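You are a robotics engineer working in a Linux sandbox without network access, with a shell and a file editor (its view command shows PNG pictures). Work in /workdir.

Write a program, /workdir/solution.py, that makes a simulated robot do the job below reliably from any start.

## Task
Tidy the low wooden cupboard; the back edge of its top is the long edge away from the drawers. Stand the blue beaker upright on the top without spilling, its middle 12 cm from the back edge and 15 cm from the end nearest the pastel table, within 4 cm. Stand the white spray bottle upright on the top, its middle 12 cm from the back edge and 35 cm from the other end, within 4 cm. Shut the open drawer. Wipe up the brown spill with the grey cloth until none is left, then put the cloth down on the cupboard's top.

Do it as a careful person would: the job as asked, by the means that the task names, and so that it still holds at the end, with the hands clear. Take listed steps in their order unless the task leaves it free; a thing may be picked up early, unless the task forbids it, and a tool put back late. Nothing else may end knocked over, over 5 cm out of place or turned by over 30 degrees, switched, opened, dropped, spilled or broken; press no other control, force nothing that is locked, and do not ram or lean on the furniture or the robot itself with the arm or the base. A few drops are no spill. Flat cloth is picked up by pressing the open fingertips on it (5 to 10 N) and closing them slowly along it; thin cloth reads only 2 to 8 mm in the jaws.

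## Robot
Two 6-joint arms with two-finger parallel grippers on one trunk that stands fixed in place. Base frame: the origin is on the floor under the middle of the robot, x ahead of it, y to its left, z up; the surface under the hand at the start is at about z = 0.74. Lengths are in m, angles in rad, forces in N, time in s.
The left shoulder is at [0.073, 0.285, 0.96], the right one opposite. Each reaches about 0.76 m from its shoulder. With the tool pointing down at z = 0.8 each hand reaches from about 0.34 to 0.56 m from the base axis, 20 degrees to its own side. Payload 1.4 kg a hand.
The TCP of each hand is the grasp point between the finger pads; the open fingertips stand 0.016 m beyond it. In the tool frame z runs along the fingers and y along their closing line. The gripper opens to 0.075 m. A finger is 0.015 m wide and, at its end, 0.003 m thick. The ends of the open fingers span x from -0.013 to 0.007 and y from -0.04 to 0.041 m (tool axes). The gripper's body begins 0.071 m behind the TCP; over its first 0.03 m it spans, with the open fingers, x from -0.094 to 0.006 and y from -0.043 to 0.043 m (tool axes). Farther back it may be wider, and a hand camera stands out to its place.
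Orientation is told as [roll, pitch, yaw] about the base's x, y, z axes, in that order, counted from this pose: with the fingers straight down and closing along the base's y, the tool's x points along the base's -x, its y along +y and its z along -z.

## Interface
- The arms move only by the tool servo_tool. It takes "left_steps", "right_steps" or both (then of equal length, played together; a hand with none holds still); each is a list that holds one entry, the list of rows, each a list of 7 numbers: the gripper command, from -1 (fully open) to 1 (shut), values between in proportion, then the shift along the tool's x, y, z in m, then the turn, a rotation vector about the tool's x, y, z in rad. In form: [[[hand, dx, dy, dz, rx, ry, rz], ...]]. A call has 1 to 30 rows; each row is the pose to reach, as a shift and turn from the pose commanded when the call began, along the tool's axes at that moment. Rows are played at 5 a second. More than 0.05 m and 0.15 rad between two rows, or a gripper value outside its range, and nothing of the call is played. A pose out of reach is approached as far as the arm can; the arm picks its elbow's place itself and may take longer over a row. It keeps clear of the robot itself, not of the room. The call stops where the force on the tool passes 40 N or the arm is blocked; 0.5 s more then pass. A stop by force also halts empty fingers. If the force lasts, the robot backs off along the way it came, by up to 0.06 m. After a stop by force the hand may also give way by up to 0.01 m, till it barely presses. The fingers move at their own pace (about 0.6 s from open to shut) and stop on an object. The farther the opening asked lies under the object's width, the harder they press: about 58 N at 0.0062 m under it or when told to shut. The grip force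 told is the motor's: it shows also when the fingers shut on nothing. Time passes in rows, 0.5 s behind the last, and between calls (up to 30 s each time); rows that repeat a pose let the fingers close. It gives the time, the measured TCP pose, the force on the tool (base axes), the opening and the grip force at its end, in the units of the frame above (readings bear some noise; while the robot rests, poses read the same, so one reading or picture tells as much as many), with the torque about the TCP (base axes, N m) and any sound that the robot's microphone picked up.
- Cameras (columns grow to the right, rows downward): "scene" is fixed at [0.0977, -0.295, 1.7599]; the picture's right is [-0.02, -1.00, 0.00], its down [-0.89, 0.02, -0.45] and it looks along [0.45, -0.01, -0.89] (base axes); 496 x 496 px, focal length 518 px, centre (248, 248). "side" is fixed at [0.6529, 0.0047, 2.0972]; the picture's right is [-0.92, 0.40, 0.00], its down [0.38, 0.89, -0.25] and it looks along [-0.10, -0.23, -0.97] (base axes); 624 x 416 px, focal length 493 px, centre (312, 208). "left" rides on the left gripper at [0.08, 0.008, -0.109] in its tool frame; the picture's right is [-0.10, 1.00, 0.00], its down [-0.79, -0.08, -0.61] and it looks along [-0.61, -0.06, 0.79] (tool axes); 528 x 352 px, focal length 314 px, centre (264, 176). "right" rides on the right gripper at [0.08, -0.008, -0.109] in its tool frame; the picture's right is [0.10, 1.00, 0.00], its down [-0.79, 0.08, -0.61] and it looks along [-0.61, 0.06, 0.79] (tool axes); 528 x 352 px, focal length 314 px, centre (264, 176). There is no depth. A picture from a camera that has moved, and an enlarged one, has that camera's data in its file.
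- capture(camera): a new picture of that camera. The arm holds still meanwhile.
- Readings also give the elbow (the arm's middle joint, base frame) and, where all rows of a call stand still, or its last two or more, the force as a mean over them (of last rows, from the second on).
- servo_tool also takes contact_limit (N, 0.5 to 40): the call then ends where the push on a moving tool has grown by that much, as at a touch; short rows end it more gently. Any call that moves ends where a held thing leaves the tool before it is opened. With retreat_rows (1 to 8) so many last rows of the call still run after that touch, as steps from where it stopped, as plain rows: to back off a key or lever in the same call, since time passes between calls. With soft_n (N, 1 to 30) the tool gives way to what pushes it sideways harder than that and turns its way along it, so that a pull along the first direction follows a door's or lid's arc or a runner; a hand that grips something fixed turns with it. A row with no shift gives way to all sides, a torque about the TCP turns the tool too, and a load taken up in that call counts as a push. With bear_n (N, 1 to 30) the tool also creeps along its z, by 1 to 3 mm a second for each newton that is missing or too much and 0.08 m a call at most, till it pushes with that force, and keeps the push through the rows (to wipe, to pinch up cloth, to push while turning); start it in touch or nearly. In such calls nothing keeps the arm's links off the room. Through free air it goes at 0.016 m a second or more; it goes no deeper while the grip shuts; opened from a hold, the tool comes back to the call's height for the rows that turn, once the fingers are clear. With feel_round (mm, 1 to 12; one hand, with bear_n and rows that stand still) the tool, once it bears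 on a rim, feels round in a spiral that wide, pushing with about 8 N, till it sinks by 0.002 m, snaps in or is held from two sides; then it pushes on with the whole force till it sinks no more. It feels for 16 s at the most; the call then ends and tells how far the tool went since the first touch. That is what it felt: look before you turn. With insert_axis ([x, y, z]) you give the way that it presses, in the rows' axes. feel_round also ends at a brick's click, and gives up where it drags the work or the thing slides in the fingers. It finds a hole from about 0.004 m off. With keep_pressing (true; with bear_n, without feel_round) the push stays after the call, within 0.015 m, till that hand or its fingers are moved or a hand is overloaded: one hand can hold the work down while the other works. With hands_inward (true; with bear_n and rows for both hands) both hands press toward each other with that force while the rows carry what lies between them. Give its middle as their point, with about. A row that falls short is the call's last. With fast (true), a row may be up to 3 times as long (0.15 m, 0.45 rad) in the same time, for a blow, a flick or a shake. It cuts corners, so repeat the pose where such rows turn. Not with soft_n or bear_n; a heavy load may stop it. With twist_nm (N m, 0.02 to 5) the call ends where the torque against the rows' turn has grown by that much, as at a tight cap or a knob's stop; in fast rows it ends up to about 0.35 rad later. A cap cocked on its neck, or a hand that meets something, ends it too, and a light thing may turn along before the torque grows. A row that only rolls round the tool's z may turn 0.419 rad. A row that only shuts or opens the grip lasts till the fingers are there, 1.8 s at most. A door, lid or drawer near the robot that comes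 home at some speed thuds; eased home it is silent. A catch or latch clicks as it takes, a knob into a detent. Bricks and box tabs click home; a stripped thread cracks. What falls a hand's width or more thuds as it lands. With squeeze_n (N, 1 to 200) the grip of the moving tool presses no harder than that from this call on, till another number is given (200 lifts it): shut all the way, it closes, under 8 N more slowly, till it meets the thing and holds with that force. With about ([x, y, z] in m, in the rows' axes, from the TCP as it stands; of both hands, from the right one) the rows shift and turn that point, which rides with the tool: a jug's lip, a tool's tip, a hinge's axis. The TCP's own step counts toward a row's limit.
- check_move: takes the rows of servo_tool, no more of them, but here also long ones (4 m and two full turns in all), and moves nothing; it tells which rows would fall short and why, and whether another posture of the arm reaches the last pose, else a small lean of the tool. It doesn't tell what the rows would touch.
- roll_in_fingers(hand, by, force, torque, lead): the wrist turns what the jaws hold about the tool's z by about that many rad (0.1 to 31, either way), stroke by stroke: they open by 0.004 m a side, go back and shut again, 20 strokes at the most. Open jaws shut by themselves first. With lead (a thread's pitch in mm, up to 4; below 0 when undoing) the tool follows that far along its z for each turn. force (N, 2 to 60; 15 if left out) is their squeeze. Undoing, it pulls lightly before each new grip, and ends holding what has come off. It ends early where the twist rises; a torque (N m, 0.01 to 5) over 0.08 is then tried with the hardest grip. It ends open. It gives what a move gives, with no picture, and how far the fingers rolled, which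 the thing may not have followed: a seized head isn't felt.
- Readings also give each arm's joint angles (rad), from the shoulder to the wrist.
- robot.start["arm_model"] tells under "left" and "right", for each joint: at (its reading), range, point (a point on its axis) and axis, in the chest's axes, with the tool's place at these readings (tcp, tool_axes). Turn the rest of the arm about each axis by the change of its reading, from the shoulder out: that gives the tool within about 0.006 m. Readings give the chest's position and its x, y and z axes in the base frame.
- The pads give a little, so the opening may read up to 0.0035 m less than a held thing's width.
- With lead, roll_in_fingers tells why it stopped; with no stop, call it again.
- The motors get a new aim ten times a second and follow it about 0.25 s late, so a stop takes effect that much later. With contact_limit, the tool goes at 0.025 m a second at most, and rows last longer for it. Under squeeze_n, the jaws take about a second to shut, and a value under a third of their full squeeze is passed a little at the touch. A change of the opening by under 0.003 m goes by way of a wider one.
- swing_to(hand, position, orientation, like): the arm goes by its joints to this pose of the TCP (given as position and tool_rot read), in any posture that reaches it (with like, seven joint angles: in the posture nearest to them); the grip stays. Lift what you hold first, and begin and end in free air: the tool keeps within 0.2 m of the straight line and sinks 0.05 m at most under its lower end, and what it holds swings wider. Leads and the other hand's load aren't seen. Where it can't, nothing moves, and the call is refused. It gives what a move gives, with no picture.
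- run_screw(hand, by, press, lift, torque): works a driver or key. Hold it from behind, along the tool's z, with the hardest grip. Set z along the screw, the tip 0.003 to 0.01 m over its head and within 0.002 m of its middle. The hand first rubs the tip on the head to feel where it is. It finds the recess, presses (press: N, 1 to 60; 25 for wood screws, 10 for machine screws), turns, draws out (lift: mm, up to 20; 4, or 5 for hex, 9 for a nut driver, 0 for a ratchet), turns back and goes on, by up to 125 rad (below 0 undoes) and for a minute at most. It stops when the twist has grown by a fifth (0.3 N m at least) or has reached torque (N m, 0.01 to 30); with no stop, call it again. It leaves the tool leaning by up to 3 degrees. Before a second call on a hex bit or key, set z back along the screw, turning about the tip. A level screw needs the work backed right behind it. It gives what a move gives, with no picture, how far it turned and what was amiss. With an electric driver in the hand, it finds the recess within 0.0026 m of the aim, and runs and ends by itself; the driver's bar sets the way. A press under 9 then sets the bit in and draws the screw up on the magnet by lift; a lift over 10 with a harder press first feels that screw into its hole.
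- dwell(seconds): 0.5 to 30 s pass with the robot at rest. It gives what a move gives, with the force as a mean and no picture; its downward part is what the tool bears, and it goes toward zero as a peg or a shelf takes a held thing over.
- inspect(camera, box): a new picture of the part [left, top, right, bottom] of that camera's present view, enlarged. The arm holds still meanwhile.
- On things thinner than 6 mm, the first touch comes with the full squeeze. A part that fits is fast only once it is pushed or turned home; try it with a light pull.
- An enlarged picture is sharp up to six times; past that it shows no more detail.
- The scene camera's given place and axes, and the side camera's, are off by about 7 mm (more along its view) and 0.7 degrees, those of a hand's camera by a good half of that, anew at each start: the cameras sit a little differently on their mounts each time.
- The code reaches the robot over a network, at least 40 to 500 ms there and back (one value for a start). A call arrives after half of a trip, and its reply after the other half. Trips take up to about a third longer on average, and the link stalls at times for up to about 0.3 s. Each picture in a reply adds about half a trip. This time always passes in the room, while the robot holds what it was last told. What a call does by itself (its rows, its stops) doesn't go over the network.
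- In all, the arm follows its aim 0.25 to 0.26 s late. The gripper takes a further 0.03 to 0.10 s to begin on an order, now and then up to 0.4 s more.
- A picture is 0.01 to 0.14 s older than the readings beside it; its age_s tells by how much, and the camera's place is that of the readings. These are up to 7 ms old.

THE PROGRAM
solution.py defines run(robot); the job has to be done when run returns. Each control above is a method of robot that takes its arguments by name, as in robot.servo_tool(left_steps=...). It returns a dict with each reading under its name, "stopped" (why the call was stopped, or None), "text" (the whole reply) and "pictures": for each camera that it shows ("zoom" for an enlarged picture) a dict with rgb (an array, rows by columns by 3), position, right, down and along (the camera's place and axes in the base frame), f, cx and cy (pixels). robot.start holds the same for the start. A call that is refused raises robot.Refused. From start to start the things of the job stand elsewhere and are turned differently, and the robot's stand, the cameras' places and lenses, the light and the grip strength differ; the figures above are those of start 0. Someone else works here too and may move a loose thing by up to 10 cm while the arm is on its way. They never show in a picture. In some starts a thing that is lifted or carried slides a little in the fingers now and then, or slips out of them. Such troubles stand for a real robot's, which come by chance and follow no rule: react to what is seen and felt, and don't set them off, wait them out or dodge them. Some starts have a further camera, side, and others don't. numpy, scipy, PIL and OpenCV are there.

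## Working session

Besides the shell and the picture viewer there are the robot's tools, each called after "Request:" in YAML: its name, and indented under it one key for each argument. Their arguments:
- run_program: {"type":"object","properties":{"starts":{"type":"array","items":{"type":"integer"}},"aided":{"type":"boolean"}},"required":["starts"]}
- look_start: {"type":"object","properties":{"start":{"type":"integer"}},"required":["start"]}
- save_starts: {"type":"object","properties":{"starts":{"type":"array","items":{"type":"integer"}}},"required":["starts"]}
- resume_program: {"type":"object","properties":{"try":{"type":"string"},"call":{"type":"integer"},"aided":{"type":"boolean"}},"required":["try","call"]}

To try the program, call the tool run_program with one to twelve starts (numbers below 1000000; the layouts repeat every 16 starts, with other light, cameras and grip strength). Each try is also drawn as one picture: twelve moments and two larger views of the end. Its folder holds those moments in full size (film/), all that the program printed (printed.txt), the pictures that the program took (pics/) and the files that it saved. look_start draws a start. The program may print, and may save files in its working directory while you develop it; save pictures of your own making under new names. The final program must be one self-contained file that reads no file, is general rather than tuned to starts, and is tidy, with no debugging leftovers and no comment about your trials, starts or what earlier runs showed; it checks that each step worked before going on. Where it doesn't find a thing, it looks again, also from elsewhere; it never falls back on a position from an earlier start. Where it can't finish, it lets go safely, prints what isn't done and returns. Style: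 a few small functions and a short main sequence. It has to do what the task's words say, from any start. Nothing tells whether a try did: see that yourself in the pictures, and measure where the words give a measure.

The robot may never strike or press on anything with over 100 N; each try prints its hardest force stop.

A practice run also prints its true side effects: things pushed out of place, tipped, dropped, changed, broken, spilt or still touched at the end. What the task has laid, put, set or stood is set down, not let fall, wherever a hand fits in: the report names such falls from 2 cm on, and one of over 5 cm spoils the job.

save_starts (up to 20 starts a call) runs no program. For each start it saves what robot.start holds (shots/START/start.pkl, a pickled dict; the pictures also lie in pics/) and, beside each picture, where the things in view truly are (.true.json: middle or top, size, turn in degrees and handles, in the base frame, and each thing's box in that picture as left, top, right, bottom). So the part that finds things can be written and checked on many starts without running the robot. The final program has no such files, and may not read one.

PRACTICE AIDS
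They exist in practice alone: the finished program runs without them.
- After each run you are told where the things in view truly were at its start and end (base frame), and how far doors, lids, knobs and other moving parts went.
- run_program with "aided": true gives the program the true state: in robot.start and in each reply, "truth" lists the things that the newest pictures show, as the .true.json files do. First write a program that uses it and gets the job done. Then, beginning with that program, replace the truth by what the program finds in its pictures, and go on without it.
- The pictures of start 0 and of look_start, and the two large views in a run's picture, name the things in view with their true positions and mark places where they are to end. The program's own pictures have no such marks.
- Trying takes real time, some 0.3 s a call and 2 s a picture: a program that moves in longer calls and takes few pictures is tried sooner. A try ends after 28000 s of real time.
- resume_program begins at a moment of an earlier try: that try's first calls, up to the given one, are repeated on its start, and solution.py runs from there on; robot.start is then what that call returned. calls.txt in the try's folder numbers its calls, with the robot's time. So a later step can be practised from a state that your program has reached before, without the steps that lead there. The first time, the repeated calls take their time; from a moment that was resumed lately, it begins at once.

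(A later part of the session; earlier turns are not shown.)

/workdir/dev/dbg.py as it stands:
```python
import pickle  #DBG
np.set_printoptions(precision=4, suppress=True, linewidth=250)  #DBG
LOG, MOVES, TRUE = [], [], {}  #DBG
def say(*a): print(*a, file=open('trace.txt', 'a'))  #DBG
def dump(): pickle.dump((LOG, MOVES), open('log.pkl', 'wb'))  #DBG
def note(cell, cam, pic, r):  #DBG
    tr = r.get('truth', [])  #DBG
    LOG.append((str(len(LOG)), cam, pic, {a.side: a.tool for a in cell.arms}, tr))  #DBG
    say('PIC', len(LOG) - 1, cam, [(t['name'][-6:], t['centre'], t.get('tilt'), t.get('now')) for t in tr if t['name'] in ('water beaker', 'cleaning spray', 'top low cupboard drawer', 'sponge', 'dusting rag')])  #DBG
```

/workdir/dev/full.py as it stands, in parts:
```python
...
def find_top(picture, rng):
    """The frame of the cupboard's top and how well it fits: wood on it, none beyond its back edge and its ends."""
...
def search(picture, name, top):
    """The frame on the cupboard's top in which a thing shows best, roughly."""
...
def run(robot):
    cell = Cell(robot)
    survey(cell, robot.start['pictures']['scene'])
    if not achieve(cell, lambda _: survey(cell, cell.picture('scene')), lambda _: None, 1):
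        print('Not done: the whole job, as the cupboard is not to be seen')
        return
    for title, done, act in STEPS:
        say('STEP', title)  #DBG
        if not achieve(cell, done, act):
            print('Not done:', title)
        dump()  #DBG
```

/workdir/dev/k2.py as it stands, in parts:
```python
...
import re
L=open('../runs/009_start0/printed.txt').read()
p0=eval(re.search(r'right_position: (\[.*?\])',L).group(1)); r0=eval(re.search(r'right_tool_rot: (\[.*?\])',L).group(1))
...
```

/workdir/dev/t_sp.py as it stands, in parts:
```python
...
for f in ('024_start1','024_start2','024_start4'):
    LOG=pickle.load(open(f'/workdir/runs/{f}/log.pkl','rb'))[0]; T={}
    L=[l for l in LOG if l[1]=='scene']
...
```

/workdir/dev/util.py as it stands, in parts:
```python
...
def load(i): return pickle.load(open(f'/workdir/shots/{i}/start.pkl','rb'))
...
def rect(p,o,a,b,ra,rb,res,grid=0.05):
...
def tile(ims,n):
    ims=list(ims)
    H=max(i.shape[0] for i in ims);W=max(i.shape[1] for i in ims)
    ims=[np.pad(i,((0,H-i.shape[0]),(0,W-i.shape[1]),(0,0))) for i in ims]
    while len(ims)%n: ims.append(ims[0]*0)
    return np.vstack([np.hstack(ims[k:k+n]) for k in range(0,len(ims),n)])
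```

View /workdir/runs/030_start0/film.png

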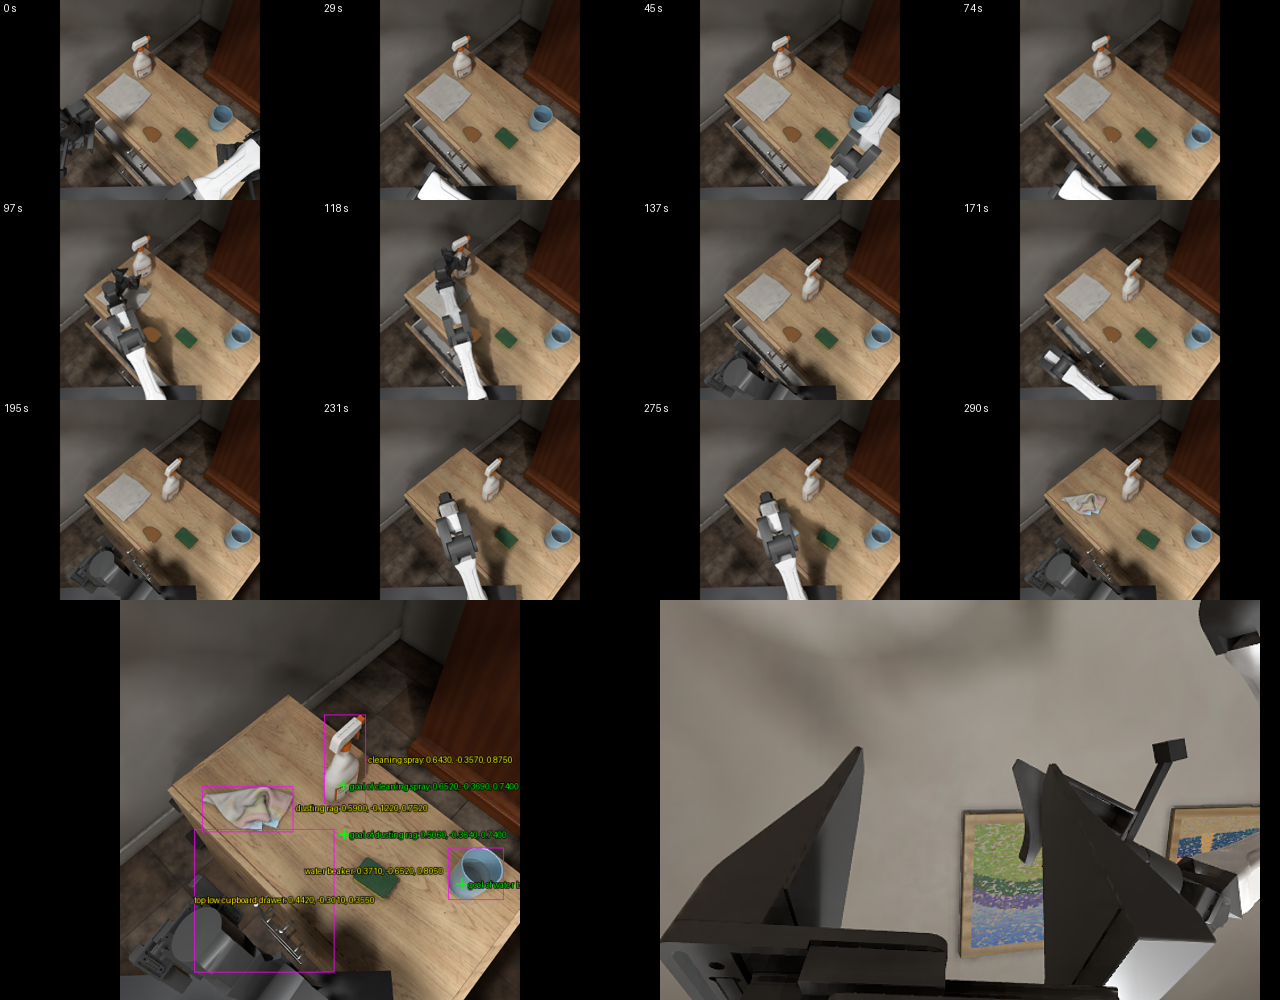

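```bash
cd /workdir/runs/030_start0; cat printed.txt; cut -c1-215 trace.txt | sed 's/  */ /g'
```

```text
drawer edge 0.3836023 0.10200000000000001
spot beaker 0.41 [0.1842 0.1387 0. ]
spot bottle 0.34 [-0.3113 0.0948 -0. ]
spot sponge 0.55 [ 0.1227 -0.0323 0. ]
 l 14 t 13.3 [0.2344, 0.1181, 1.1478] err [-2. 0. 0.] F [0.7, 0.2, 2.7] gap 0.0751 q [-0.81 -0.75 2. 0.76 0.01 -0.01] lag [-10. -2. -3. 9. 9. -9.] 
 r 24 t 18.8 [-0.0869, -0.506, 1.1482] err [ 2. -1. 1.] F [0.9, -1.7, 0.0] gap 0.0749 q [-2.19 -0.74 1.99 0.76 0. -0. ] lag [ 8. 5. -10. 13. 4. -2.] 
PIC 0 scene [('beaker', [0.464, -0.585, 0.805], 0, None), (' spray', [0.787, -0.207, 0.875], 0, None), ('drawer', [0.371, -0.23, 0.355], None, 0.1), ('ng rag', [0.637, -0.102, 0.743], None, None)]
drawer edge 0.46807992 0.10200000000000001
spot beaker 0.43 [ 0.184 0.1391 -0. ]
spot bottle 0.34 [-0.3114 0.0946 -0. ]
spot sponge 0.54 [ 0.1228 -0.032 0. ]
STEP stand the blue beaker at its place
PIC 1 scene [('beaker', [0.464, -0.585, 0.805], 0, None), (' spray', [0.787, -0.207, 0.875], 0, None), ('drawer', [0.371, -0.23, 0.355], None, 0.1), ('ng rag', [0.637, -0.102, 0.743], None, None)]
spot beaker 0.43 [ 0.184 0.1391 -0. ]
OFF beaker [-0.116 0.0241 -0. ]
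plan beaker left -1.3309 [ 0.001 -0.0026 0. 0.3262 0.8683 0. ] gap [0.014] room [-1.2] elbow [0.24 0.24 0.24 0.24 0.24 0.24 0.24 0.24]
plan beaker right 0.03 [-0.0006 0.0006 0. 0.4508 -0.9686 0. ] gap [0.014] room [0.1075] elbow [1.11 1.15 1.37 1.31 1.43 1.49 1.55 1.36]
 r 21 t 38.2 [0.4113, -0.6131, 0.9884] err [-6. -4. 1.] F [-1.7, 0.9, -1.9] gap 0.0749 q [-0.73 0.53 1.14 1.02 0.03 -0.08] lag [-10. -18. 26. -17. -11. 4.] 
PIC 2 right [('beaker', [0.464, -0.585, 0.805], 0, None), (' spray', [0.787, -0.207, 0.875], 0, None), ('drawer', [0.371, -0.23, 0.355], None, 0.1), ('ng rag', [0.637, -0.102, 0.743], None, None), ('sponge', [0.385,
sight beaker 0.75 [-0.0101 -0.0145 0.0106] [-4.4 0. 11.8]
plan beaker right 0.03 [ 0.0007 0.0004 0. 0.4499 -0.5686 0. ] gap [0.014] room [0.1074] elbow [1.05 1.1 1.34 1.27 1.38 1.43 1.5 1.29]
 r 3 t 43.4 [0.4203, -0.641, 0.9468] err [-7. -3. 3.] F [-5.7, 5.3, -2.9] gap 0.0749 q [-0.76 0.65 1.12 0.92 0.03 -0.09] lag [-11. -16. 17. -2. -9. -7.] 
 r 1 t 44.2 [0.4246, -0.6415, 0.9437] err [-2. -4. -0.] F [-3.9, 4.1, -0.6] gap 0.0749 q [-0.76 0.66 1.1 0.92 0.04 -0.09] lag [-15. -11. 14. -4. -11. -11.] 
 r 1 t 45.1 [0.4262, -0.6398, 0.9438] err [-1. -2. -0.] F [-5.3, 3.9, -1.8] gap 0.0749 q [-0.75 0.66 1.1 0.92 0.03 -0.08] lag [-15. -13. 15. -8. -15. -8.] 
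PIC 3 scene [('beaker', [0.464, -0.585, 0.805], 0, None), (' spray', [0.787, -0.207, 0.875], 0, None), ('drawer', [0.371, -0.23, 0.355], None, 0.1), ('ng rag', [0.637, -0.102, 0.743], None, None), ('sponge', [0.385,
spot beaker 0.28 [0.1845 0.1392 0. ]
PIC 4 right [('beaker', [0.464, -0.585, 0.805], 0, None), (' spray', [0.787, -0.207, 0.875], 0, None), ('drawer', [0.371, -0.23, 0.355], None, 0.1), ('ng rag', [0.637, -0.102, 0.743], None, None), ('sponge', [0.385,
sight beaker 0.71 [-0.0027 0.0025 -0.0034] [-3.6 0.3 5.1]
plan beaker right 0.03 [ 0. 0.0006 0. 0.4501 -0.4167 0. ] gap [0.014] room [0.1074] elbow [1.09 1.15 1.37 1.31 1.41 1.47 1.53 1.32]
 r 1 t 51.5 [0.4243, -0.6379, 0.9343] err [ 0. -2. -6.] F [3.4, -4.4, 0.4] gap 0.0749 q [-0.75 0.67 1.13 0.91 0.04 -0.08] lag [-15. 12. -2. 3. -13. -8.] 
 r 1 t 52.4 [0.4249, -0.637, 0.9363] err [ 1. -2. -4.] F [4.2, -3.4, 0.3] gap 0.0749 q [-0.75 0.65 1.15 0.9 0.04 -0.09] lag [-16. 19. -1. -3. -9. -10.] 
 r 1 t 53.3 [0.4253, -0.6361, 0.9413] err [ 1. -1. 1.] F [6.0, -5.9, 1.0] gap 0.0749 q [-0.75 0.64 1.15 0.9 0.04 -0.08] lag [-15. 18. -2. -4. -7. -8.] 
 r 6 t 55.1 [0.4242, -0.6369, 0.8806] err [ 0. -1. 10.] F [0.8, -1.4, 1.5] gap 0.0749 q [-0.75 0.65 1.38 0.64 0.04 -0.08] lag [-19. -6. 2. -1. -7. -10.] 
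 r 1 t 56.0 [0.4234, -0.6366, 0.8745] err [-1. -1. 4.] F [-0.6, 0.2, 0.8] gap 0.0749 q [-0.75 0.67 1.38 0.64 0.04 -0.08] lag [-22. -12. 3. -1. -4. -10.] 
 r 1 t 56.9 [0.4248, -0.6351, 0.8716] err [1. 0. 1.] F [-0.5, 1.2, 3.4] gap 0.0749 q [-0.75 0.67 1.38 0.64 0.04 -0.08] lag [-21. -12. 5. -4. -1. -8.] 
PIC 5 right [('beaker', [0.464, -0.585, 0.805], 0, None), (' spray', [0.787, -0.207, 0.875], 0, None), ('drawer', [0.371, -0.23, 0.355], None, 0.1), ('ng rag', [0.637, -0.102, 0.743], None, None), ('sponge', [0.385,
 r 1 t 58.5 [0.425, -0.6351, 0.8715] err [1. 0. 1.] F [-1.8, 2.0, 2.0] gap 0.0045 q [-0.75 0.67 1.38 0.64 0.04 -0.08] lag [-18. -12. 5. -4. -8. -10.] 
 r 30 t 65.3 [0.3188, -0.6921, 0.8735] err [-0. 1. 3.] F [1.5, 0.4, 1.9] gap 0.0045 q [-0.99 0.58 1.51 0.61 0.02 -0.09] lag [-12. -7. -14. 26. -25. -15.] 
PIC 6 right [('beaker', [0.37, -0.653, 0.807], 2, None), (' spray', [0.787, -0.207, 0.875], 0, None), ('drawer', [0.371, -0.23, 0.355], None, 0.1), ('ng rag', [0.637, -0.102, 0.743], None, None), ('sponge', [0.385, 
 r 1 t 66.4 [0.32, -0.6915, 0.8736] err [1. 1. 0.] F [-2.9, 4.9, -0.3] gap 0.0045 q [-0.98 0.59 1.5 0.61 0.02 -0.09] lag [-18. -7. -4. 4. -7. -9.] 
 r 1 t 67.7 [0.3217, -0.692, 0.8731] err [ 3. 0. -0.] F [-1.0, 3.6, -0.1] gap 0.075 q [-0.98 0.59 1.5 0.61 0.02 -0.09] lag [-16. -3. -7. 3. -7. -10.] 
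 r 6 t 69.5 [0.3234, -0.6903, 0.9272] err [ 2. 2. -16.] F [-1.0, 0.8, -2.9] gap 0.075 q [-0.98 0.57 1.31 0.85 0.02 -0.09] lag [-16. 15. 22. -22. -7. -6.] 
 r 19 t 74.0 [-0.0893, -0.5062, 1.1546] err [ 0. -1. 7.] F [-1.6, 0.3, 3.4] gap 0.075 q [-2.22 -0.74 1.97 0.76 0.04 -0. ] lag [-22. 12. -30. 11. 39. -2.] 
PIC 7 scene [('beaker', [0.371, -0.652, 0.805], 0, None), (' spray', [0.787, -0.207, 0.875], 0, None), ('drawer', [0.371, -0.23, 0.355], None, 0.1), ('ng rag', [0.637, -0.102, 0.743], None, None)]
spot beaker 0.44 [0.2969 0.1194 0. ]
OFF beaker [-0.0031 0.0044 0. ]
STEP stand the spray bottle at its place
PIC 8 scene [('beaker', [0.371, -0.652, 0.805], 0, None), (' spray', [0.787, -0.207, 0.875], 0, None), ('drawer', [0.371, -0.23, 0.355], None, 0.1), ('ng rag', [0.637, -0.102, 0.743], None, None)]
spot bottle 0.33 [-0.3113 0.0946 -0. ]
OFF bottle [-0.2113 -0.0204 -0. ]
plan bottle left -1.3041 [-0.2438 -0.018 0.0001 1.6248 0.0199 0.1435] gap [0.0424] room [-1.2] elbow [0.5 0.24 0.24 0.24 0.24 0.24 0.24 0.24]
plan bottle right 0.0605 [-0.6144 0.261 0.0001 1.6296 0.0197 0.155 ] gap [0.0447] room [0.033] elbow [1.54 1.28 0.81 0.82 1.68 1.99 1.98 2.29]
 r 30 t 91.9 [0.5946, -0.5303, 1.186] err [ -66. -370. 285.] F [-3.8, 0.8, 0.6] gap 0.075 q [-0.19 0.42 1.45 -0.52 -0.76 -0.3 ] lag [-10. -4. 9. 1. 2. 9.] 
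 r 22 t 97.1 [0.6645, -0.1644, 0.9066] err [ 4. -4. 6.] F [3.9, 1.7, -0.6] gap 0.075 q [ 0.45 1.02 1.52 -1.09 -0.96 -0.09] lag [ -8. 3. -20. -2. -7. -10.] 
PIC 9 right [('beaker', [0.371, -0.652, 0.805], 0, None), (' spray', [0.787, -0.207, 0.875], 0, None), ('drawer', [0.371, -0.23, 0.355], None, 0.1), ('ng rag', [0.637, -0.102, 0.743], None, None), ('sponge', [0.385,
sight bottle 0.46 [-0.0029 0.013 0.0137] [-0.4 -0.2 -4. ]
plan bottle right 0.0611 [-0.6369 0.0698 0.0008 1.6307 0.02 0.1544] gap [0.0449] room [0.0408] elbow [1.51 1.26 0.8 0.8 1.66 2.05 2.05 2.37]
 r 3 t 103.1 [0.7119, -0.1819, 0.9238] err [ 2. -6. 7.] F [-11.3, -4.0, 2.6] gap 0.075 q [ 0.38 1.1 1.26 -0.9 -0.9 -0.08] lag [-9. -7. -4. -6. -5. -7.] 
 r 1 t 104.0 [0.712, -0.1801, 0.9187] err [ 2. -4. 2.] F [-1.9, -1.1, 2.8] gap 0.075 q [ 0.38 1.11 1.25 -0.9 -0.9 -0.08] lag [-14. -4. -11. -4. -4. -8.] 
 r 1 t 104.8 [0.7117, -0.1768, 0.9188] err [ 1. -1. 2.] F [-1.3, -0.8, 1.7] gap 0.075 q [ 0.39 1.11 1.25 -0.89 -0.9 -0.08] lag [-15. -2. -19. -3. -7. -8.] 
PIC 10 scene [('beaker', [0.371, -0.652, 0.805], 0, None), (' spray', [0.787, -0.207, 0.875], 0, None), ('drawer', [0.371, -0.23, 0.355], None, 0.1), ('ng rag', [0.637, -0.102, 0.743], None, None), ('sponge', [0.385
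spot bottle 0.32 [-0.3113 0.0947 -0. ]
PIC 11 right [('beaker', [0.371, -0.652, 0.805], 0, None), (' spray', [0.787, -0.207, 0.875], 0, None), ('drawer', [0.371, -0.23, 0.355], None, 0.1), ('ng rag', [0.637, -0.102, 0.743], None, None), ('sponge', [0.385
sight bottle 0.48 [-0. 0.0047 -0.0008] [-0.9 -0.5 -3.8]
plan bottle right 0.0607 [-0.6468 -0.1457 0. 1.6337 0.02 0.1546] gap [0.0447] room [0.0402] elbow [1.49 1.24 0.77 0.77 1.61 2.04 2.04 2.35]
 r 1 t 115.9 [0.7109, -0.171, 0.9154] err [ 0. -0. -1.] F [-4.8, -2.7, 2.4] gap 0.075 q [ 0.4 1.12 1.25 -0.89 -0.9 -0.08] lag [-15. -5. -6. -2. 2. -2.] 
 r 6 t 117.8 [0.7714, -0.2025, 0.9165] err [-0. 3. -4.] F [-16.5, -4.0, 1.8] gap 0.075 q [ 0.31 1.34 0.77 -0.62 -0.82 -0.06] lag [ -8. 4. -17. 4. -6. -6.] 
 r 1 t 118.7 [0.7726, -0.2041, 0.9186] err [ 1. 1. -2.] F [-2.9, -0.1, 0.5] gap 0.075 q [ 0.3 1.35 0.76 -0.62 -0.81 -0.06] lag [ -9. 13. -31. 12. -2. -4.] 
PIC 12 right [('beaker', [0.371, -0.652, 0.805], 0, None), (' spray', [0.787, -0.207, 0.875], 0, None), ('drawer', [0.371, -0.23, 0.355], None, 0.1), ('ng rag', [0.637, -0.102, 0.743], None, None)]
 r 1 t 120.6 [0.7727, -0.2042, 0.9184] err [ 1. 1. -2.] F [-5.2, -2.3, 1.7] gap 0.0444 q [ 0.3 1.35 0.75 -0.62 -0.81 -0.07] lag [ -9. 14. -36. 17. -3. -5.] 
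 r 30 t 127.4 [0.6358, -0.3681, 0.922] err [-2. 1. 1.] F [-3.7, 1.7, 1.2] gap 0.0443 q [-0.06 0.72 2.05 -1.25 -0.2 -0.01] lag [ -8. -11. -7. 12. -4. -5.] 
PIC 13 right [('beaker', [0.371, -0.652, 0.805], 0, None), (' spray', [0.649, -0.365, 0.877], 4, None), ('drawer', [0.371, -0.23, 0.355], None, 0.1), ('ng rag', [0.637, -0.102, 0.743], None, None), ('sponge', [0.385
 r 1 t 128.5 [0.636, -0.3669, 0.9226] err [0. 1. 1.] F [0.6, 0.5, -1.6] gap 0.0443 q [-0.06 0.72 2.05 -1.25 -0.2 -0.01] lag [ -8. 1. -15. 5. -5. -6.] 
 r 1 t 129.6 [0.6359, -0.3666, 0.9219] err [ 0. 2. -0.] F [0.2, 0.5, 0.6] gap 0.0749 q [-0.06 0.72 2.05 -1.25 -0.2 -0.01] lag [ -8. 1. -15. 5. -3. -6.] 
 r 6 t 131.4 [0.5674, -0.3492, 0.9078] err [ -1. -0. -10.] F [4.1, -1.0, -4.7] gap 0.0749 q [-0.02 0.61 2.36 -1.43 -0.24 -0.01] lag [-11. 17. -16. 15. -3. -1.] 
 r 22 t 136.7 [0.1937, -0.0853, 1.1429] err [-3. 1. -4.] F [-0.8, 1.3, 1.9] gap 0.0749 q [ 1.06 -0.77 2.03 0.73 -0.06 0. ] lag [ 56. -21. 33. -24. -64. 5.] 
PIC 14 scene [('beaker', [0.371, -0.652, 0.805], 0, None), (' spray', [0.643, -0.357, 0.875], 0, None), ('drawer', [0.371, -0.23, 0.355], None, 0.1), ('ng rag', [0.637, -0.102, 0.743], None, None)]
spot bottle 0.31 [-0.1041 0.0996 -0. ]
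OFF bottle [-0.0041 -0.0154 -0. ]
STEP shut the drawer
PIC 15 scene [('beaker', [0.371, -0.652, 0.805], 0, None), (' spray', [0.643, -0.357, 0.875], 0, None), ('drawer', [0.371, -0.23, 0.355], None, 0.1), ('ng rag', [0.637, -0.102, 0.743], None, None)]
drawer edge 0.29415202 0.10200000000000001
plan push left -0.0065 [-0.2031 0.46 -0.2026 0.63 1.2287 -0.2378 0.8747 1.2093] hard [1434. 2055. 2989. 5078.] elbow [1.85 1.65 1.43 1.15] slack [0.3 0.26 0.2 0.11]
plan push right 0.0175 [-0.1252 0.4589 0.3355 0.399 -1.1228 0.2014 0.8752 -1.2801] hard [245. 347. 458. 571.] elbow [1.13 1.17 1.16 1.1 ] slack [0.32 0.3 0.25 0.18]
 r 30 t 153.9 [0.3807, 0.1181, 0.7219] err [ 90. 108. 238.] F [-5.5, -6.4, 3.9] gap 0.0 q [0.84 1.02 1.41 0.24 0.09 0.66] lag [ 3. -32. 33. -13. -1. 4.] 
 r 14 t 157.4 [0.2852, 0.0136, 0.4885] err [-5. 3. 5.] F [-2.1, -6.4, 6.3] gap 0.0 q [ 1.07 1.66 1.16 0.29 -0.39 0.39] lag [ 10. -25. 30. -6. 12. 9.] 
 r 1 t 158.3 [0.2856, 0.0139, 0.4885] err [-5. 4. 5.] F [-1.5, -2.7, 3.0] gap 0.0 q [ 1.07 1.66 1.16 0.29 -0.39 0.39] lag [ 10. -25. 30. -6. 12. 8.] 
 r 1 t 159.2 [0.2884, 0.0129, 0.4835] err [-2. 3. -0.] F [-2.0, -4.0, 4.7] gap 0.0 q [ 1.07 1.68 1.13 0.3 -0.39 0.38] lag [ 13. -19. 19. -1. 13. 11.] 
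 r 1 t 160.1 [0.2891, 0.0124, 0.4834] err [-1. 2. -0.] F [-0.4, 1.1, -1.2] gap 0.0 q [ 1.06 1.68 1.13 0.3 -0.39 0.38] lag [ 17. -19. 17. -3. 16. 11.] 
 r 2 t 161.1 [0.2956, 0.0018, 0.4829] err [-3. -0. -0.] F [-0.9, 0.1, 0.9] gap 0.0 q [ 1.05 1.68 1.15 0.28 -0.43 0.37] lag [ 19. -20. 26. -2. 12. 18.] 
 r 2 t 162.3 [0.305, -0.0049, 0.4836] err [-2. 1. 0.] F [-2.0, -3.5, 4.4] gap 0.0 q [ 1.04 1.68 1.16 0.26 -0.47 0.35] lag [ 18. -21. 24. -5. 12. 13.] 
 r 2 t 163.3 [0.3141, -0.0122, 0.4838] err [-1. 2. 1.] F [0.0, 3.4, -1.8] gap 0.0 q [ 1.02 1.68 1.17 0.24 -0.5 0.33] lag [ 16. -26. 30. -12. 17. 14.] 
 r 2 t 164.4 [0.3158, -0.0155, 0.4842] err [-7. 7. 2.] F [-1.1, 2.4, 3.6] gap 0.0 q [ 1.02 1.68 1.18 0.24 -0.51 0.32] lag [ 26. -31. 28. 5. 38. 23.] 
 r 3 t 165.7 [0.3155, -0.0171, 0.4833] err [-10. 8. 1.] F [-4.4, 4.2, 3.4] gap 0.0 q [ 1.02 1.68 1.18 0.23 -0.52 0.32] lag [ 45. -37. 30. -15. 90. 34.] 
 r 2 t 166.8 [0.315, -0.0196, 0.4829] err [-11. 5. 0.] F [-10.6, 0.8, 8.2] gap 0.0 q [ 1.02 1.69 1.18 0.23 -0.52 0.31] lag [ 58. -36. 27. -22. 134. 41.] 
 r 3 t 168.0 [0.3155, -0.0209, 0.4829] err [-13. 7. 0.] F [-10.8, 10.5, 3.2] gap 0.0 q [ 1.02 1.69 1.19 0.23 -0.52 0.3 ] lag [ 76. -44. 25. -30. 187. 52.] 
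 r 2 t 169.1 [0.3149, -0.0235, 0.4824] err [-13. 4. -0.] F [-12.6, 7.4, 6.4] gap 0.0 q [ 1.02 1.69 1.18 0.24 -0.52 0.29] lag [ 90. -43. 15. -32. 228. 51.] 
 r 2 t 170.1 [0.3192, -0.029, 0.4826] err [-9. -1. 0.] F [-11.5, 10.9, 2.2] gap 0.0 q [ 1. 1.69 1.18 0.24 -0.53 0.28] lag [ 91. -44. 15. -47. 263. 53.] 
 r 1 t 171.0 [0.3235, -0.0336, 0.4824] err [-10. -0. 0.] F [-12.3, 7.4, 7.7] gap 0.0 q [ 0.99 1.7 1.18 0.24 -0.54 0.27] lag [ 89. -47. 16. -39. 273. 55.] 
 r 1 t 171.8 [0.3296, -0.0394, 0.4823] err [-9. -1. 0.] F [-11.7, 10.4, 3.9] gap 0.0 q [ 0.98 1.7 1.19 0.22 -0.57 0.26] lag [ 90. -47. 21. -42. 263. 56.] 
 r 1 t 172.7 [0.3361, -0.046, 0.4823] err [-8. -2. 1.] F [-11.0, 11.9, 1.1] gap 0.0 q [ 0.97 1.71 1.18 0.22 -0.6 0.25] lag [ 86. -43. 11. -23. 257. 57.] 
 r 2 t 173.8 [0.3443, -0.0551, 0.4816] err [-8. -3. 0.] F [-11.3, 9.1, 4.7] gap 0.0 q [ 0.96 1.72 1.17 0.21 -0.63 0.23] lag [ 86. -40. 14. -20. 248. 53.] 
 r 2 t 174.8 [0.3521, -0.062, 0.4814] err [-8. -2. 0.] F [-12.4, 8.8, 4.9] gap 0.0 q [ 0.94 1.73 1.18 0.18 -0.67 0.21] lag [ 88. -42. 22. -18. 243. 57.] 
 r 2 t 176.0 [0.3605, -0.0714, 0.481] err [-8. -4. 0.] F [-15.4, 6.1, 10.1] gap 0.0 q [ 0.92 1.74 1.16 0.17 -0.7 0.18] lag [ 86. -40. 20. -6. 235. 54.] 
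 r 2 t 177.1 [0.3685, -0.0799, 0.4808] err [-8. -4. 0.] F [-14.3, 7.0, 5.7] gap 0.0 q [ 0.91 1.76 1.16 0.15 -0.75 0.16] lag [ 89. -37. 27. -8. 219. 50.] 
 r 2 t 178.1 [0.3789, -0.0904, 0.4805] err [-6. -7. 1.] F [-14.2, 5.1, 9.0] gap 0.0 q [ 0.88 1.78 1.15 0.12 -0.78 0.13] lag [ 80. -38. 32. -8. 210. 46.] 
 r 2 t 179.2 [0.3831, -0.0963, 0.4804] err [-12. -2. 1.] F [-17.0, 9.9, 6.8] gap 0.0 q [ 0.88 1.79 1.13 0.12 -0.82 0.1 ] lag [ 99. -42. 40. 21. 210. 57.] ['heard: click']
 r 3 t 180.4 [0.3832, -0.0881, 0.4793] err [ 0. 8. -1.] F [-2.2, -1.0, 4.5] gap 0.0 q [ 0.89 1.79 1.13 0.1 -0.8 0.1 ] lag [ 22. -22. 20. -23. 26. 6.] 
 r 8 t 182.7 [0.288, -0.0009, 0.4763] err [ -2. -11. -7.] F [1.7, 1.6, -4.4] gap 0.0 q [ 1.06 1.7 1.14 0.29 -0.42 0.37] lag [ 13. 0. 29. -13. -9. 2.] 
 r 30 t 190.7 [0.4442, -0.0981, 1.1697] err [247. -12. 22.] F [2.3, 2.6, 2.0] gap 0.0748 q [ 0.58 -0.11 1.6 0.47 -0.21 -0.17] lag [-41. 18. -16. -11. 37. 5.] 
 r 16 t 194.6 [0.2013, -0.0925, 1.1515] err [ 4. -6. 4.] F [-0.3, -0.3, -4.8] gap 0.0748 q [ 0.94 -0.77 2. 0.74 0.06 -0.01] lag [-65. -18. 4. -6. 61. -14.] 
PIC 16 scene [('beaker', [0.371, -0.652, 0.805], 0, None), (' spray', [0.643, -0.357, 0.875], 0, None), ('drawer', [0.442, -0.301, 0.355], None, -0.0), ('ng rag', [0.637, -0.102, 0.743], None, None)]
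drawer edge 0.058212206 0.07200000000000001
STEP wipe up the spill and put the cloth down
PIC 17 scene [('beaker', [0.371, -0.652, 0.805], 0, None), (' spray', [0.643, -0.357, 0.875], 0, None), ('drawer', [0.442, -0.301, 0.355], None, -0.0), ('ng rag', [0.637, -0.102, 0.743], None, None)]
PIC 18 scene [('beaker', [0.371, -0.652, 0.805], 0, None), (' spray', [0.643, -0.357, 0.875], 0, None), ('drawer', [0.442, -0.301, 0.355], None, -0.0), ('ng rag', [0.637, -0.102, 0.743], None, None)]
cloth 0.112500004 [-0.2805 -0.0795 0. ]
plan wipe left -1.2817 [ 0. 2.9545 -0.0084 0.3565 0.0051 0.3586]
plan wipe right 0.0134 [ 0.0156 -2.7052 -0.0136 0.479 0.1655 0.1365]
 r 27 t 204.0 [0.6096, -0.1165, 0.8527] err [ 2. -7. 5.] F [5.7, 2.5, 2.0] gap 0.0748 q [ 0.32 1.09 0.71 0.86 -0.01 0.01] lag [-10. -19. 17. -5. -5. -3.] 
 r 2 t 205.2 [0.6116, -0.1142, 0.8218] err [ 4. -5. 9.] F [7.1, 2.0, 1.4] gap 0.0748 q [ 0.33 1.11 0.8 0.74 -0.01 0.01] lag [ -7. -13. -8. 9. -7. -1.] 
 r 1 t 206.1 [0.6071, -0.1101, 0.8112] err [-1. -0. -1.] F [1.0, -0.8, 3.0] gap 0.0748 q [ 0.34 1.12 0.81 0.73 -0.01 0.01] lag [ -6. -12. 1. 2. -5. -3.] 
 r 2 t 207.1 [0.6063, -0.1098, 0.7959] err [-1. -0. -1.] F [2.5, -0.4, 1.7] gap 0.0748 q [ 0.34 1.13 0.85 0.68 -0.01 0.01] lag [ -4. -17. 8. 0. -5. -3.] 
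 r 2 t 208.2 [0.6065, -0.1091, 0.7796] err [-1. 1. -2.] F [2.3, 0.7, 1.6] gap 0.0748 q [ 0.34 1.15 0.88 0.63 -0.01 0.01] lag [ -4. -14. 9. -6. -5. -3.] 
 r 2 t 209.4 [0.608, -0.1074, 0.7689] err [0. 2. 3.] F [-3.9, -2.6, 3.7] gap 0.0748 q [ 0.34 1.17 0.88 0.6 -0.01 0.01] lag [ -1. -18. -4. 5. -9. -2.] 
 r 2 t 210.4 [0.6117, -0.1059, 0.7687] err [ 4. 4. 14.] F [-0.7, -0.9, 5.6] gap 0.0748 q [ 0.34 1.17 0.89 0.58 -0.01 0.01] lag [ -1. -33. -12. 13. -9. -2.] 
 r 3 t 211.7 [0.6115, -0.106, 0.7671] err [ 4. 4. 13.] F [5.1, 2.7, 8.4] gap 0.0748 q [ 0.34 1.17 0.9 0.57 -0.02 0.01] lag [ 1. -58. -12. -19. -16. -3.] 
 r 29 t 221.2 [0.6102, -0.1105, 0.7687] err [ 2. -1. 2.] F [-10.8, -3.5, 2.0] gap 0.0042 q [ 0.34 1.17 0.88 0.6 -0.02 0. ] lag [ -4. -12. -7. 1. -17. -7.] 
 r 1 t 222.1 [0.6103, -0.1105, 0.769] err [ 3. -1. 2.] F [-6.2, -3.1, 2.3] gap 0.0042 q [ 0.34 1.17 0.88 0.6 -0.02 0. ] lag [ -4. -12. -8. 1. -17. -7.] 
 r 13 t 225.3 [0.4118, -0.1679, 0.8167] err [ -4. 1. -10.] F [1.8, 0.6, -1.5] gap 0.0042 q [ 0.35 0.6 1.69 0.74 -0. 0.04] lag [ -1. 20. -10. 8. 1. -3.] 
 r 1 t 226.2 [0.4148, -0.1665, 0.8102] err [-1. 3. -2.] F [1.7, 0.0, 1.5] gap 0.0042 q [ 0.36 0.61 1.71 0.69 -0. 0.04] lag [ 1. -5. -10. 9. 1. -3.] 
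 r 2 t 227.3 [0.4143, -0.1667, 0.7951] err [-1. 3. -1.] F [0.5, -0.1, 1.3] gap 0.0042 q [ 0.36 0.64 1.74 0.64 -0. 0.04] lag [ 1. -5. -8. 9. 1. -3.] 
 r 2 t 228.3 [0.4142, -0.1674, 0.7803] err [-1. 2. -1.] F [1.1, 0.1, 3.3] gap 0.0042 q [ 0.35 0.66 1.76 0.59 -0. 0.05] lag [-2. -9. -4. 7. 1. -1.] 
 r 2 t 229.4 [0.4132, -0.1678, 0.7673] err [-2. 2. 2.] F [-1.8, -0.3, 3.5] gap 0.0042 q [ 0.35 0.69 1.77 0.55 -0. 0.05] lag [ -2. -18. -3. 15. 1. -1.] 
 r 2 t 230.5 [0.413, -0.1676, 0.7632] err [-3. 2. 9.] F [-1.7, -0.9, 8.1] gap 0.0042 q [ 0.35 0.7 1.78 0.53 -0. 0.05] lag [ -1. -36. -6. 34. 1. -1.] 
 r 1 t 231.3 [0.4129, -0.1681, 0.7624] err [-3. 1. 12.] F [-1.8, -1.4, 10.2] gap 0.0042 q [ 0.35 0.7 1.78 0.53 -0. 0.04] lag [ -2. -44. -6. 43. 1. -3.] 
PIC 19 scene [('beaker', [0.371, -0.652, 0.805], 0, None), (' spray', [0.643, -0.357, 0.875], 0, None), ('drawer', [0.442, -0.301, 0.355], None, -0.0), ('ng rag', [0.437, -0.17, 0.747], None, None), ('sponge', [0.38
 r 1 t 232.4 [0.4136, -0.1693, 0.7628] err [-2. 0. 0.] F [-2.1, 0.9, 9.4] gap 0.0042 q [ 0.35 0.7 1.78 0.53 -0.01 0.04] lag [ 3. -35. -3. 46. 20. 2.] 
 r 8 t 234.6 [0.339, -0.2521, 0.7633] err [12. 6. 1.] F [4.7, 4.7, 8.1] gap 0.0042 q [ 0.18 0.4 2.3 0.26 0.03 -0.13] lag [ 9. -31. -32. -65. 20. 8.] 
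 r 2 t 235.7 [0.3409, -0.2649, 0.7621] err [-1. 9. -0.] F [0.3, 4.2, 10.0] gap 0.0042 q [ 0.12 0.43 2.26 0.31 0.06 -0.18] lag [ 13. -35. 0. -5. 57. 15.] 
 r 8 t 238.0 [0.4239, -0.1859, 0.7593] err [-7. -2. -3.] F [-8.7, -5.0, 7.6] gap 0.0042 q [ 0.3 0.74 1.73 0.57 -0. -0.01] lag [ -8. -24. 1. 66. -19. -12.] 
 r 2 t 239.0 [0.4395, -0.2001, 0.7592] err [-6. -1. -3.] F [-6.9, -0.1, 6.5] gap 0.0042 q [ 0.26 0.77 1.66 0.6 0. -0.04] lag [ 6. -27. -4. 55. 14. 4.] 
 r 8 t 241.3 [0.3579, -0.2861, 0.7592] err [ 0. 2. -3.] F [6.0, 3.3, 3.9] gap 0.0042 q [ 0.07 0.49 2.17 0.36 0.03 -0.24] lag [ 9. -14. -36. -20. 12. 4.] 
 r 3 t 242.6 [0.367, -0.3017, 0.7587] err [-5. 2. -4.] F [-6.4, 2.1, 6.1] gap 0.0042 q [ 0.01 0.52 2.13 0.38 0.04 -0.29] lag [ 5. -22. 5. 38. 18. 4.] 
 r 7 t 244.6 [0.4537, -0.2161, 0.7587] err [-7. -2. -4.] F [-8.2, -3.8, 6.9] gap 0.0042 q [ 0.22 0.8 1.61 0.62 0.01 -0.1 ] lag [-10. -32. 9. 56. -26. -15.] 
 r 2 t 245.9 [0.4685, -0.2302, 0.7586] err [-7. -1. -4.] F [-9.6, -0.5, 7.5] gap 0.0042 q [ 0.18 0.84 1.53 0.66 0.01 -0.13] lag [ 4. -31. 7. 51. 9. 2.] 
 r 8 t 248.3 [0.3887, -0.3162, 0.7589] err [ 1. 2. -4.] F [2.6, 1.8, 6.3] gap 0.0042 q [-0.03 0.56 2.04 0.4 0.04 -0.33] lag [ 7. -24. -22. -34. 13. 9.] 
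 r 3 t 249.5 [0.3967, -0.3304, 0.7588] err [-6. 3. -4.] F [-0.8, 2.4, 5.2] gap 0.0042 q [-0.07 0.6 1.98 0.45 0.05 -0.37] lag [ 8. -26. 8. 39. 12. 10.] 
 r 7 t 251.6 [0.4853, -0.2458, 0.7585] err [-6. -2. -4.] F [-9.1, -2.5, 7.6] gap 0.0042 q [ 0.14 0.89 1.44 0.7 0.02 -0.17] lag [-13. -29. -0. 55. -30. -10.] 
 r 8 t 253.9 [0.4015, -0.33, 0.7587] err [-1. 3. -4.] F [0.7, 1.0, 7.1] gap 0.0042 q [-0.06 0.61 1.96 0.45 0.05 -0.37] lag [ 10. -21. -24. -22. 16. 9.] 
 r 6 t 255.8 [0.3221, -0.2595, 0.7591] err [-5. -1. -3.] F [2.8, -2.0, 6.6] gap 0.0042 q [ 0.16 0.42 2.3 0.31 0.02 -0.14] lag [-12. -16. -21. -8. -33. -18.] 
 r 3 t 257.0 [0.335, -0.2456, 0.7593] err [-7. -2. -3.] F [-6.2, -3.5, 5.6] gap 0.0042 q [ 0.21 0.45 2.24 0.33 0.01 -0.11] lag [ -7. -21. 11. 53. -26. -14.] 
 r 6 t 258.9 [0.4127, -0.3179, 0.7586] err [-5. 0. -4.] F [-7.3, 2.1, 6.6] gap 0.0042 q [-0.03 0.64 1.9 0.48 0.04 -0.34] lag [ 2. -23. 3. 45. 11. 0.] 
 r 2 t 259.9 [0.4272, -0.3022, 0.7588] err [-5. 1. -4.] F [-6.1, -1.2, 5.5] gap 0.0042 q [ 0.01 0.69 1.82 0.52 0.05 -0.3 ] lag [-11. -24. 1. 49. -19. -12.] 
 r 7 t 262.0 [0.3571, -0.2261, 0.7593] err [ 0. 3. -3.] F [5.9, -1.4, 5.5] gap 0.0042 q [ 0.25 0.51 2.13 0.37 0.01 -0.06] lag [ -6. -15. -32. -10. -32. -12.] 
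 r 3 t 263.3 [0.3662, -0.2154, 0.7595] err [-5. -1. -3.] F [-0.1, -2.6, 5.6] gap 0.0042 q [ 0.28 0.55 2.07 0.4 -0. -0.04] lag [ -5. -22. 3. 57. -27. -11.] 
 r 6 t 265.2 [0.4406, -0.2842, 0.7588] err [-6. 4. -4.] F [-3.3, 1.4, 4.2] gap 0.0042 q [ 0.06 0.72 1.75 0.55 0.03 -0.25] lag [ 14. -32. 10. 37. 13. 17.] 
 r 2 t 266.2 [0.455, -0.2738, 0.7588] err [-7. -0. -4.] F [-7.5, -2.3, 6.3] gap 0.0042 q [ 0.08 0.78 1.66 0.6 0.03 -0.23] lag [-10. -30. 10. 54. -16. -7.] 
 r 7 t 268.3 [0.3845, -0.1981, 0.7598] err [-2. 1. -3.] F [6.0, -0.6, 5.9] gap 0.0042 q [ 0.3 0.6 1.97 0.43 0.01 -0.01] lag [-12. -28. -15. -19. -27. -14.] 
 r 3 t 269.5 [0.3947, -0.186, 0.7597] err [-6. -2. -3.] F [-5.0, -3.9, 5.4] gap 0.0042 q [ 0.33 0.64 1.89 0.48 -0. 0.02] lag [ -7. -33. 15. 48. -17. -12.] 
 r 6 t 271.4 [0.4711, -0.2557, 0.7588] err [-5. 3. -4.] F [-6.7, 1.3, 5.7] gap 0.0042 q [ 0.12 0.83 1.55 0.64 0.03 -0.19] lag [ 11. -30. 3. 42. 17. 8.] 
 r 2 t 272.5 [0.4848, -0.2423, 0.7588] err [-6. 2. -4.] F [-7.9, -3.5, 5.9] gap 0.0042 q [ 0.14 0.89 1.44 0.7 0.03 -0.16] lag [ -7. -28. 3. 60. -11. -4.] 
 r 7 t 274.5 [0.4173, -0.1685, 0.7597] err [ 2. 1. -3.] F [6.1, -0.9, 6.9] gap 0.0042 q [ 0.35 0.71 1.76 0.53 -0.01 0.04] lag [-13. -24. -28. -13. -34. -14.] 
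PIC 20 scene [('beaker', [0.371, -0.652, 0.805], 0, None), (' spray', [0.643, -0.357, 0.875], 0, None), ('drawer', [0.442, -0.301, 0.355], None, -0.0), ('ng rag', [0.441, -0.19, 0.748], None, None), ('sponge', [0.38
 r 14 t 278.2 [0.6004, -0.1084, 0.81] err [-7. 1. -7.] F [-13.1, -4.2, -0.4] gap 0.0042 q [ 0.34 1.1 0.85 0.73 -0. 0.01] lag [ -1. -26. 47. -15. -3. 0.] 
 r 4 t 279.6 [0.6039, -0.1068, 0.7801] err [-4. 3. 1.] F [0.2, 1.6, 2.0] gap 0.0042 q [ 0.34 1.14 0.89 0.64 -0.01 0.01] lag [ 1. -23. 13. 4. -5. 0.] 
 r 1 t 280.5 [0.601, -0.1057, 0.7733] err [-3. 1. -7.] F [7.5, 2.0, 1.1] gap 0.0042 q [ 0.35 1.15 0.91 0.62 -0.01 0.01] lag [ -1. -8. 14. -10. -7. 2.] 
 r 1 t 281.8 [0.5994, -0.1031, 0.7731] err [-4. 4. -7.] F [-1.7, 0.5, 0.7] gap 0.0747 q [0.35 1.14 0.92 0.61 0. 0.01] lag [ 2. -12. 22. -14. 0. -0.] 
 r 4 t 283.2 [0.5947, -0.1029, 0.8249] err [ -5. 0. -18.] F [-4.3, -1.6, -1.6] gap 0.0748 q [0.35 1.1 0.78 0.82 0. 0.01] lag [ -3. 9. 21. -14. -3. -3.] 
 r 27 t 289.5 [0.1946, -0.0903, 1.1547] err [-3. -4. 7.] F [3.3, -1.5, 0.1] gap 0.0748 q [ 0.98 -0.76 1.98 0.77 0.03 -0.01] lag [-17. -7. -24. 23. 32. -14.] 
PIC 21 zoom [('beaker', [0.371, -0.652, 0.805], 0, None), (' spray', [0.643, -0.357, 0.875], 0, None), ('drawer', [0.442, -0.301, 0.355], None, -0.0), ('ng rag', [0.59, -0.122, 0.752], None, None)]
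stains 0 
PIC 22 scene [('beaker', [0.371, -0.652, 0.805], 0, None), (' spray', [0.643, -0.357, 0.875], 0, None), ('drawer', [0.442, -0.301, 0.355], None, -0.0), ('ng rag', [0.59, -0.122, 0.752], None, None)]
cloth 0.061416287 [-0.237 -0.1095 0. ]
```

```bash
cd /workdir/dev; cat > rep.py <<'EOF'
"""rep.py RUNPREFIX : short report of each try, and a sheet of the last zooms and scenes"""
import sys,glob,re,os
exec(open('vis.py').read())
ims=[]
for d in sorted(glob.glob(f'/workdir/runs/{sys.argv[1]}*'),key=lambda s:int(s.split('start')[-1])):
    i=int(d.split('start')[-1]); L=open(d+'/trace.txt').read().split('\n'); out=[]
    for l in L:
        w=l.split()
        if not w: continue
        if w[0]=='sight': out.append('s%s%s'%(w[2],[round(1000*float(x)) for x in re.search(r'\[(.*?)\]',l)[1].split()]))
        elif w[0]=='OFF': out.append(w[1]+str([round(1000*float(x)) for x in re.search(r'\[(.*?)\]',l)[1].split()][:2]))
        elif w[0]=='TROUBLE': out.append('!!'+l[8:70]+'!!')
        elif w[0]=='stains': out.append('stains '+w[1])
        elif w[0]=='STEP': out.append('|')
        elif 'stopped in' in l: out.append('<'+l[l.index('stopped in')+11:][:60]+'>')
        if 'heard' in l: out.append(re.search(r"heard: ([^']*)",l)[1].upper())
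    print(i,f'({i%16})',' '.join(out).replace(', ',','),open(d+'/printed.txt').read().count('Not done') or '')
    try: LOG=pickle.load(open(d+'/log.pkl','rb'))[0]
    except Exception: continue
    sc=[l[2] for l in LOG if l[1]=='scene']; z=[l[2] for l in LOG if l[1]=='zoom']
    top=find_top(sc[0],np.random.default_rng(0))[0]
    a=rect(sc[-1],top[:3,3],top[:3,0],top[:3,1],(-.48,.48),(-.3,.3),0.003,0)
    b=rect(z[-1],top[:3,3],top[:3,0],top[:3,1],(-.11,.08),(-.22,-.04),0.0009,0) if z else a[:,:10]*0
    h=min(len(a),len(b)); im=np.hstack([a[:h],b[:h]]); cv2.putText(im,str(i),(4,16),0,0.6,(0,255,255),2); ims.append(im)
cv2.imwrite('v.png',tile(ims,3))
EOF
python rep.py 030; grep -E "^PIC" ../runs/030_start1/trace.txt | cut -c1-120 | sed -n '6,15p'
```

```text
0 (0) | beaker[-116,24] s0.75[-10,-14,11] s0.71[-3,2,-3] beaker[-3,4] | bottle[-211,-20] s0.46[-3,13,14] s0.48[0,5,-1] bottle[-4,-15] | CLICK | stains 0 
1 (1) | beaker[-194,60] s0.73[1,9,20] s0.8[-24,0,-1] beaker[-24,-9] | bottle[-278,63] s0.45[7,-1,3] s0.47[3,4,0] bottle[-1,-6] | CLICK | stains 0 
PIC 5 left [('beaker', [0.697, 0.473, 0.805], 0, None), (' spray', [0.355, 0.828, 0.875], 0, None), ('drawer', [0.371, 0
PIC 6 left [('beaker', [0.769, 0.304, 0.806], 2, None), (' spray', [0.355, 0.828, 0.875], 0, None), ('drawer', [0.371, 0
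PIC 7 scene [('beaker', [0.77, 0.304, 0.805], 0, None), (' spray', [0.355, 0.828, 0.875], 0, None), ('drawer', [0.371, 0
PIC 8 scene [('beaker', [0.77, 0.304, 0.805], 0, None), (' spray', [0.355, 0.828, 0.875], 0, None), ('drawer', [0.371, 0
PIC 9 left [('beaker', [0.77, 0.304, 0.805], 0, None), (' spray', [0.355, 0.828, 0.875], 0, None), ('drawer', [0.371, 0.
PIC 10 scene [('beaker', [0.77, 0.304, 0.805], 0, None), (' spray', [0.355, 0.828, 0.875], 0, None), ('drawer', [0.371, 
PIC 11 left [('beaker', [0.77, 0.304, 0.805], 0, None), (' spray', [0.355, 0.828, 0.875], 0, None), ('drawer', [0.371, 0
PIC 12 left [('beaker', [0.77, 0.304, 0.805], 0, None), (' spray', [0.355, 0.828, 0.875], 0, None), ('drawer', [0.371, 0
PIC 13 left [('beaker', [0.77, 0.304, 0.805], 0, None), (' spray', [0.505, 0.582, 0.876], 2, None), ('drawer', [0.371, 0
PIC 14 scene [('beaker', [0.77, 0.304, 0.805], 0, None), (' spray', [0.506, 0.577, 0.875], 0, None), ('drawer', [0.371, 
```

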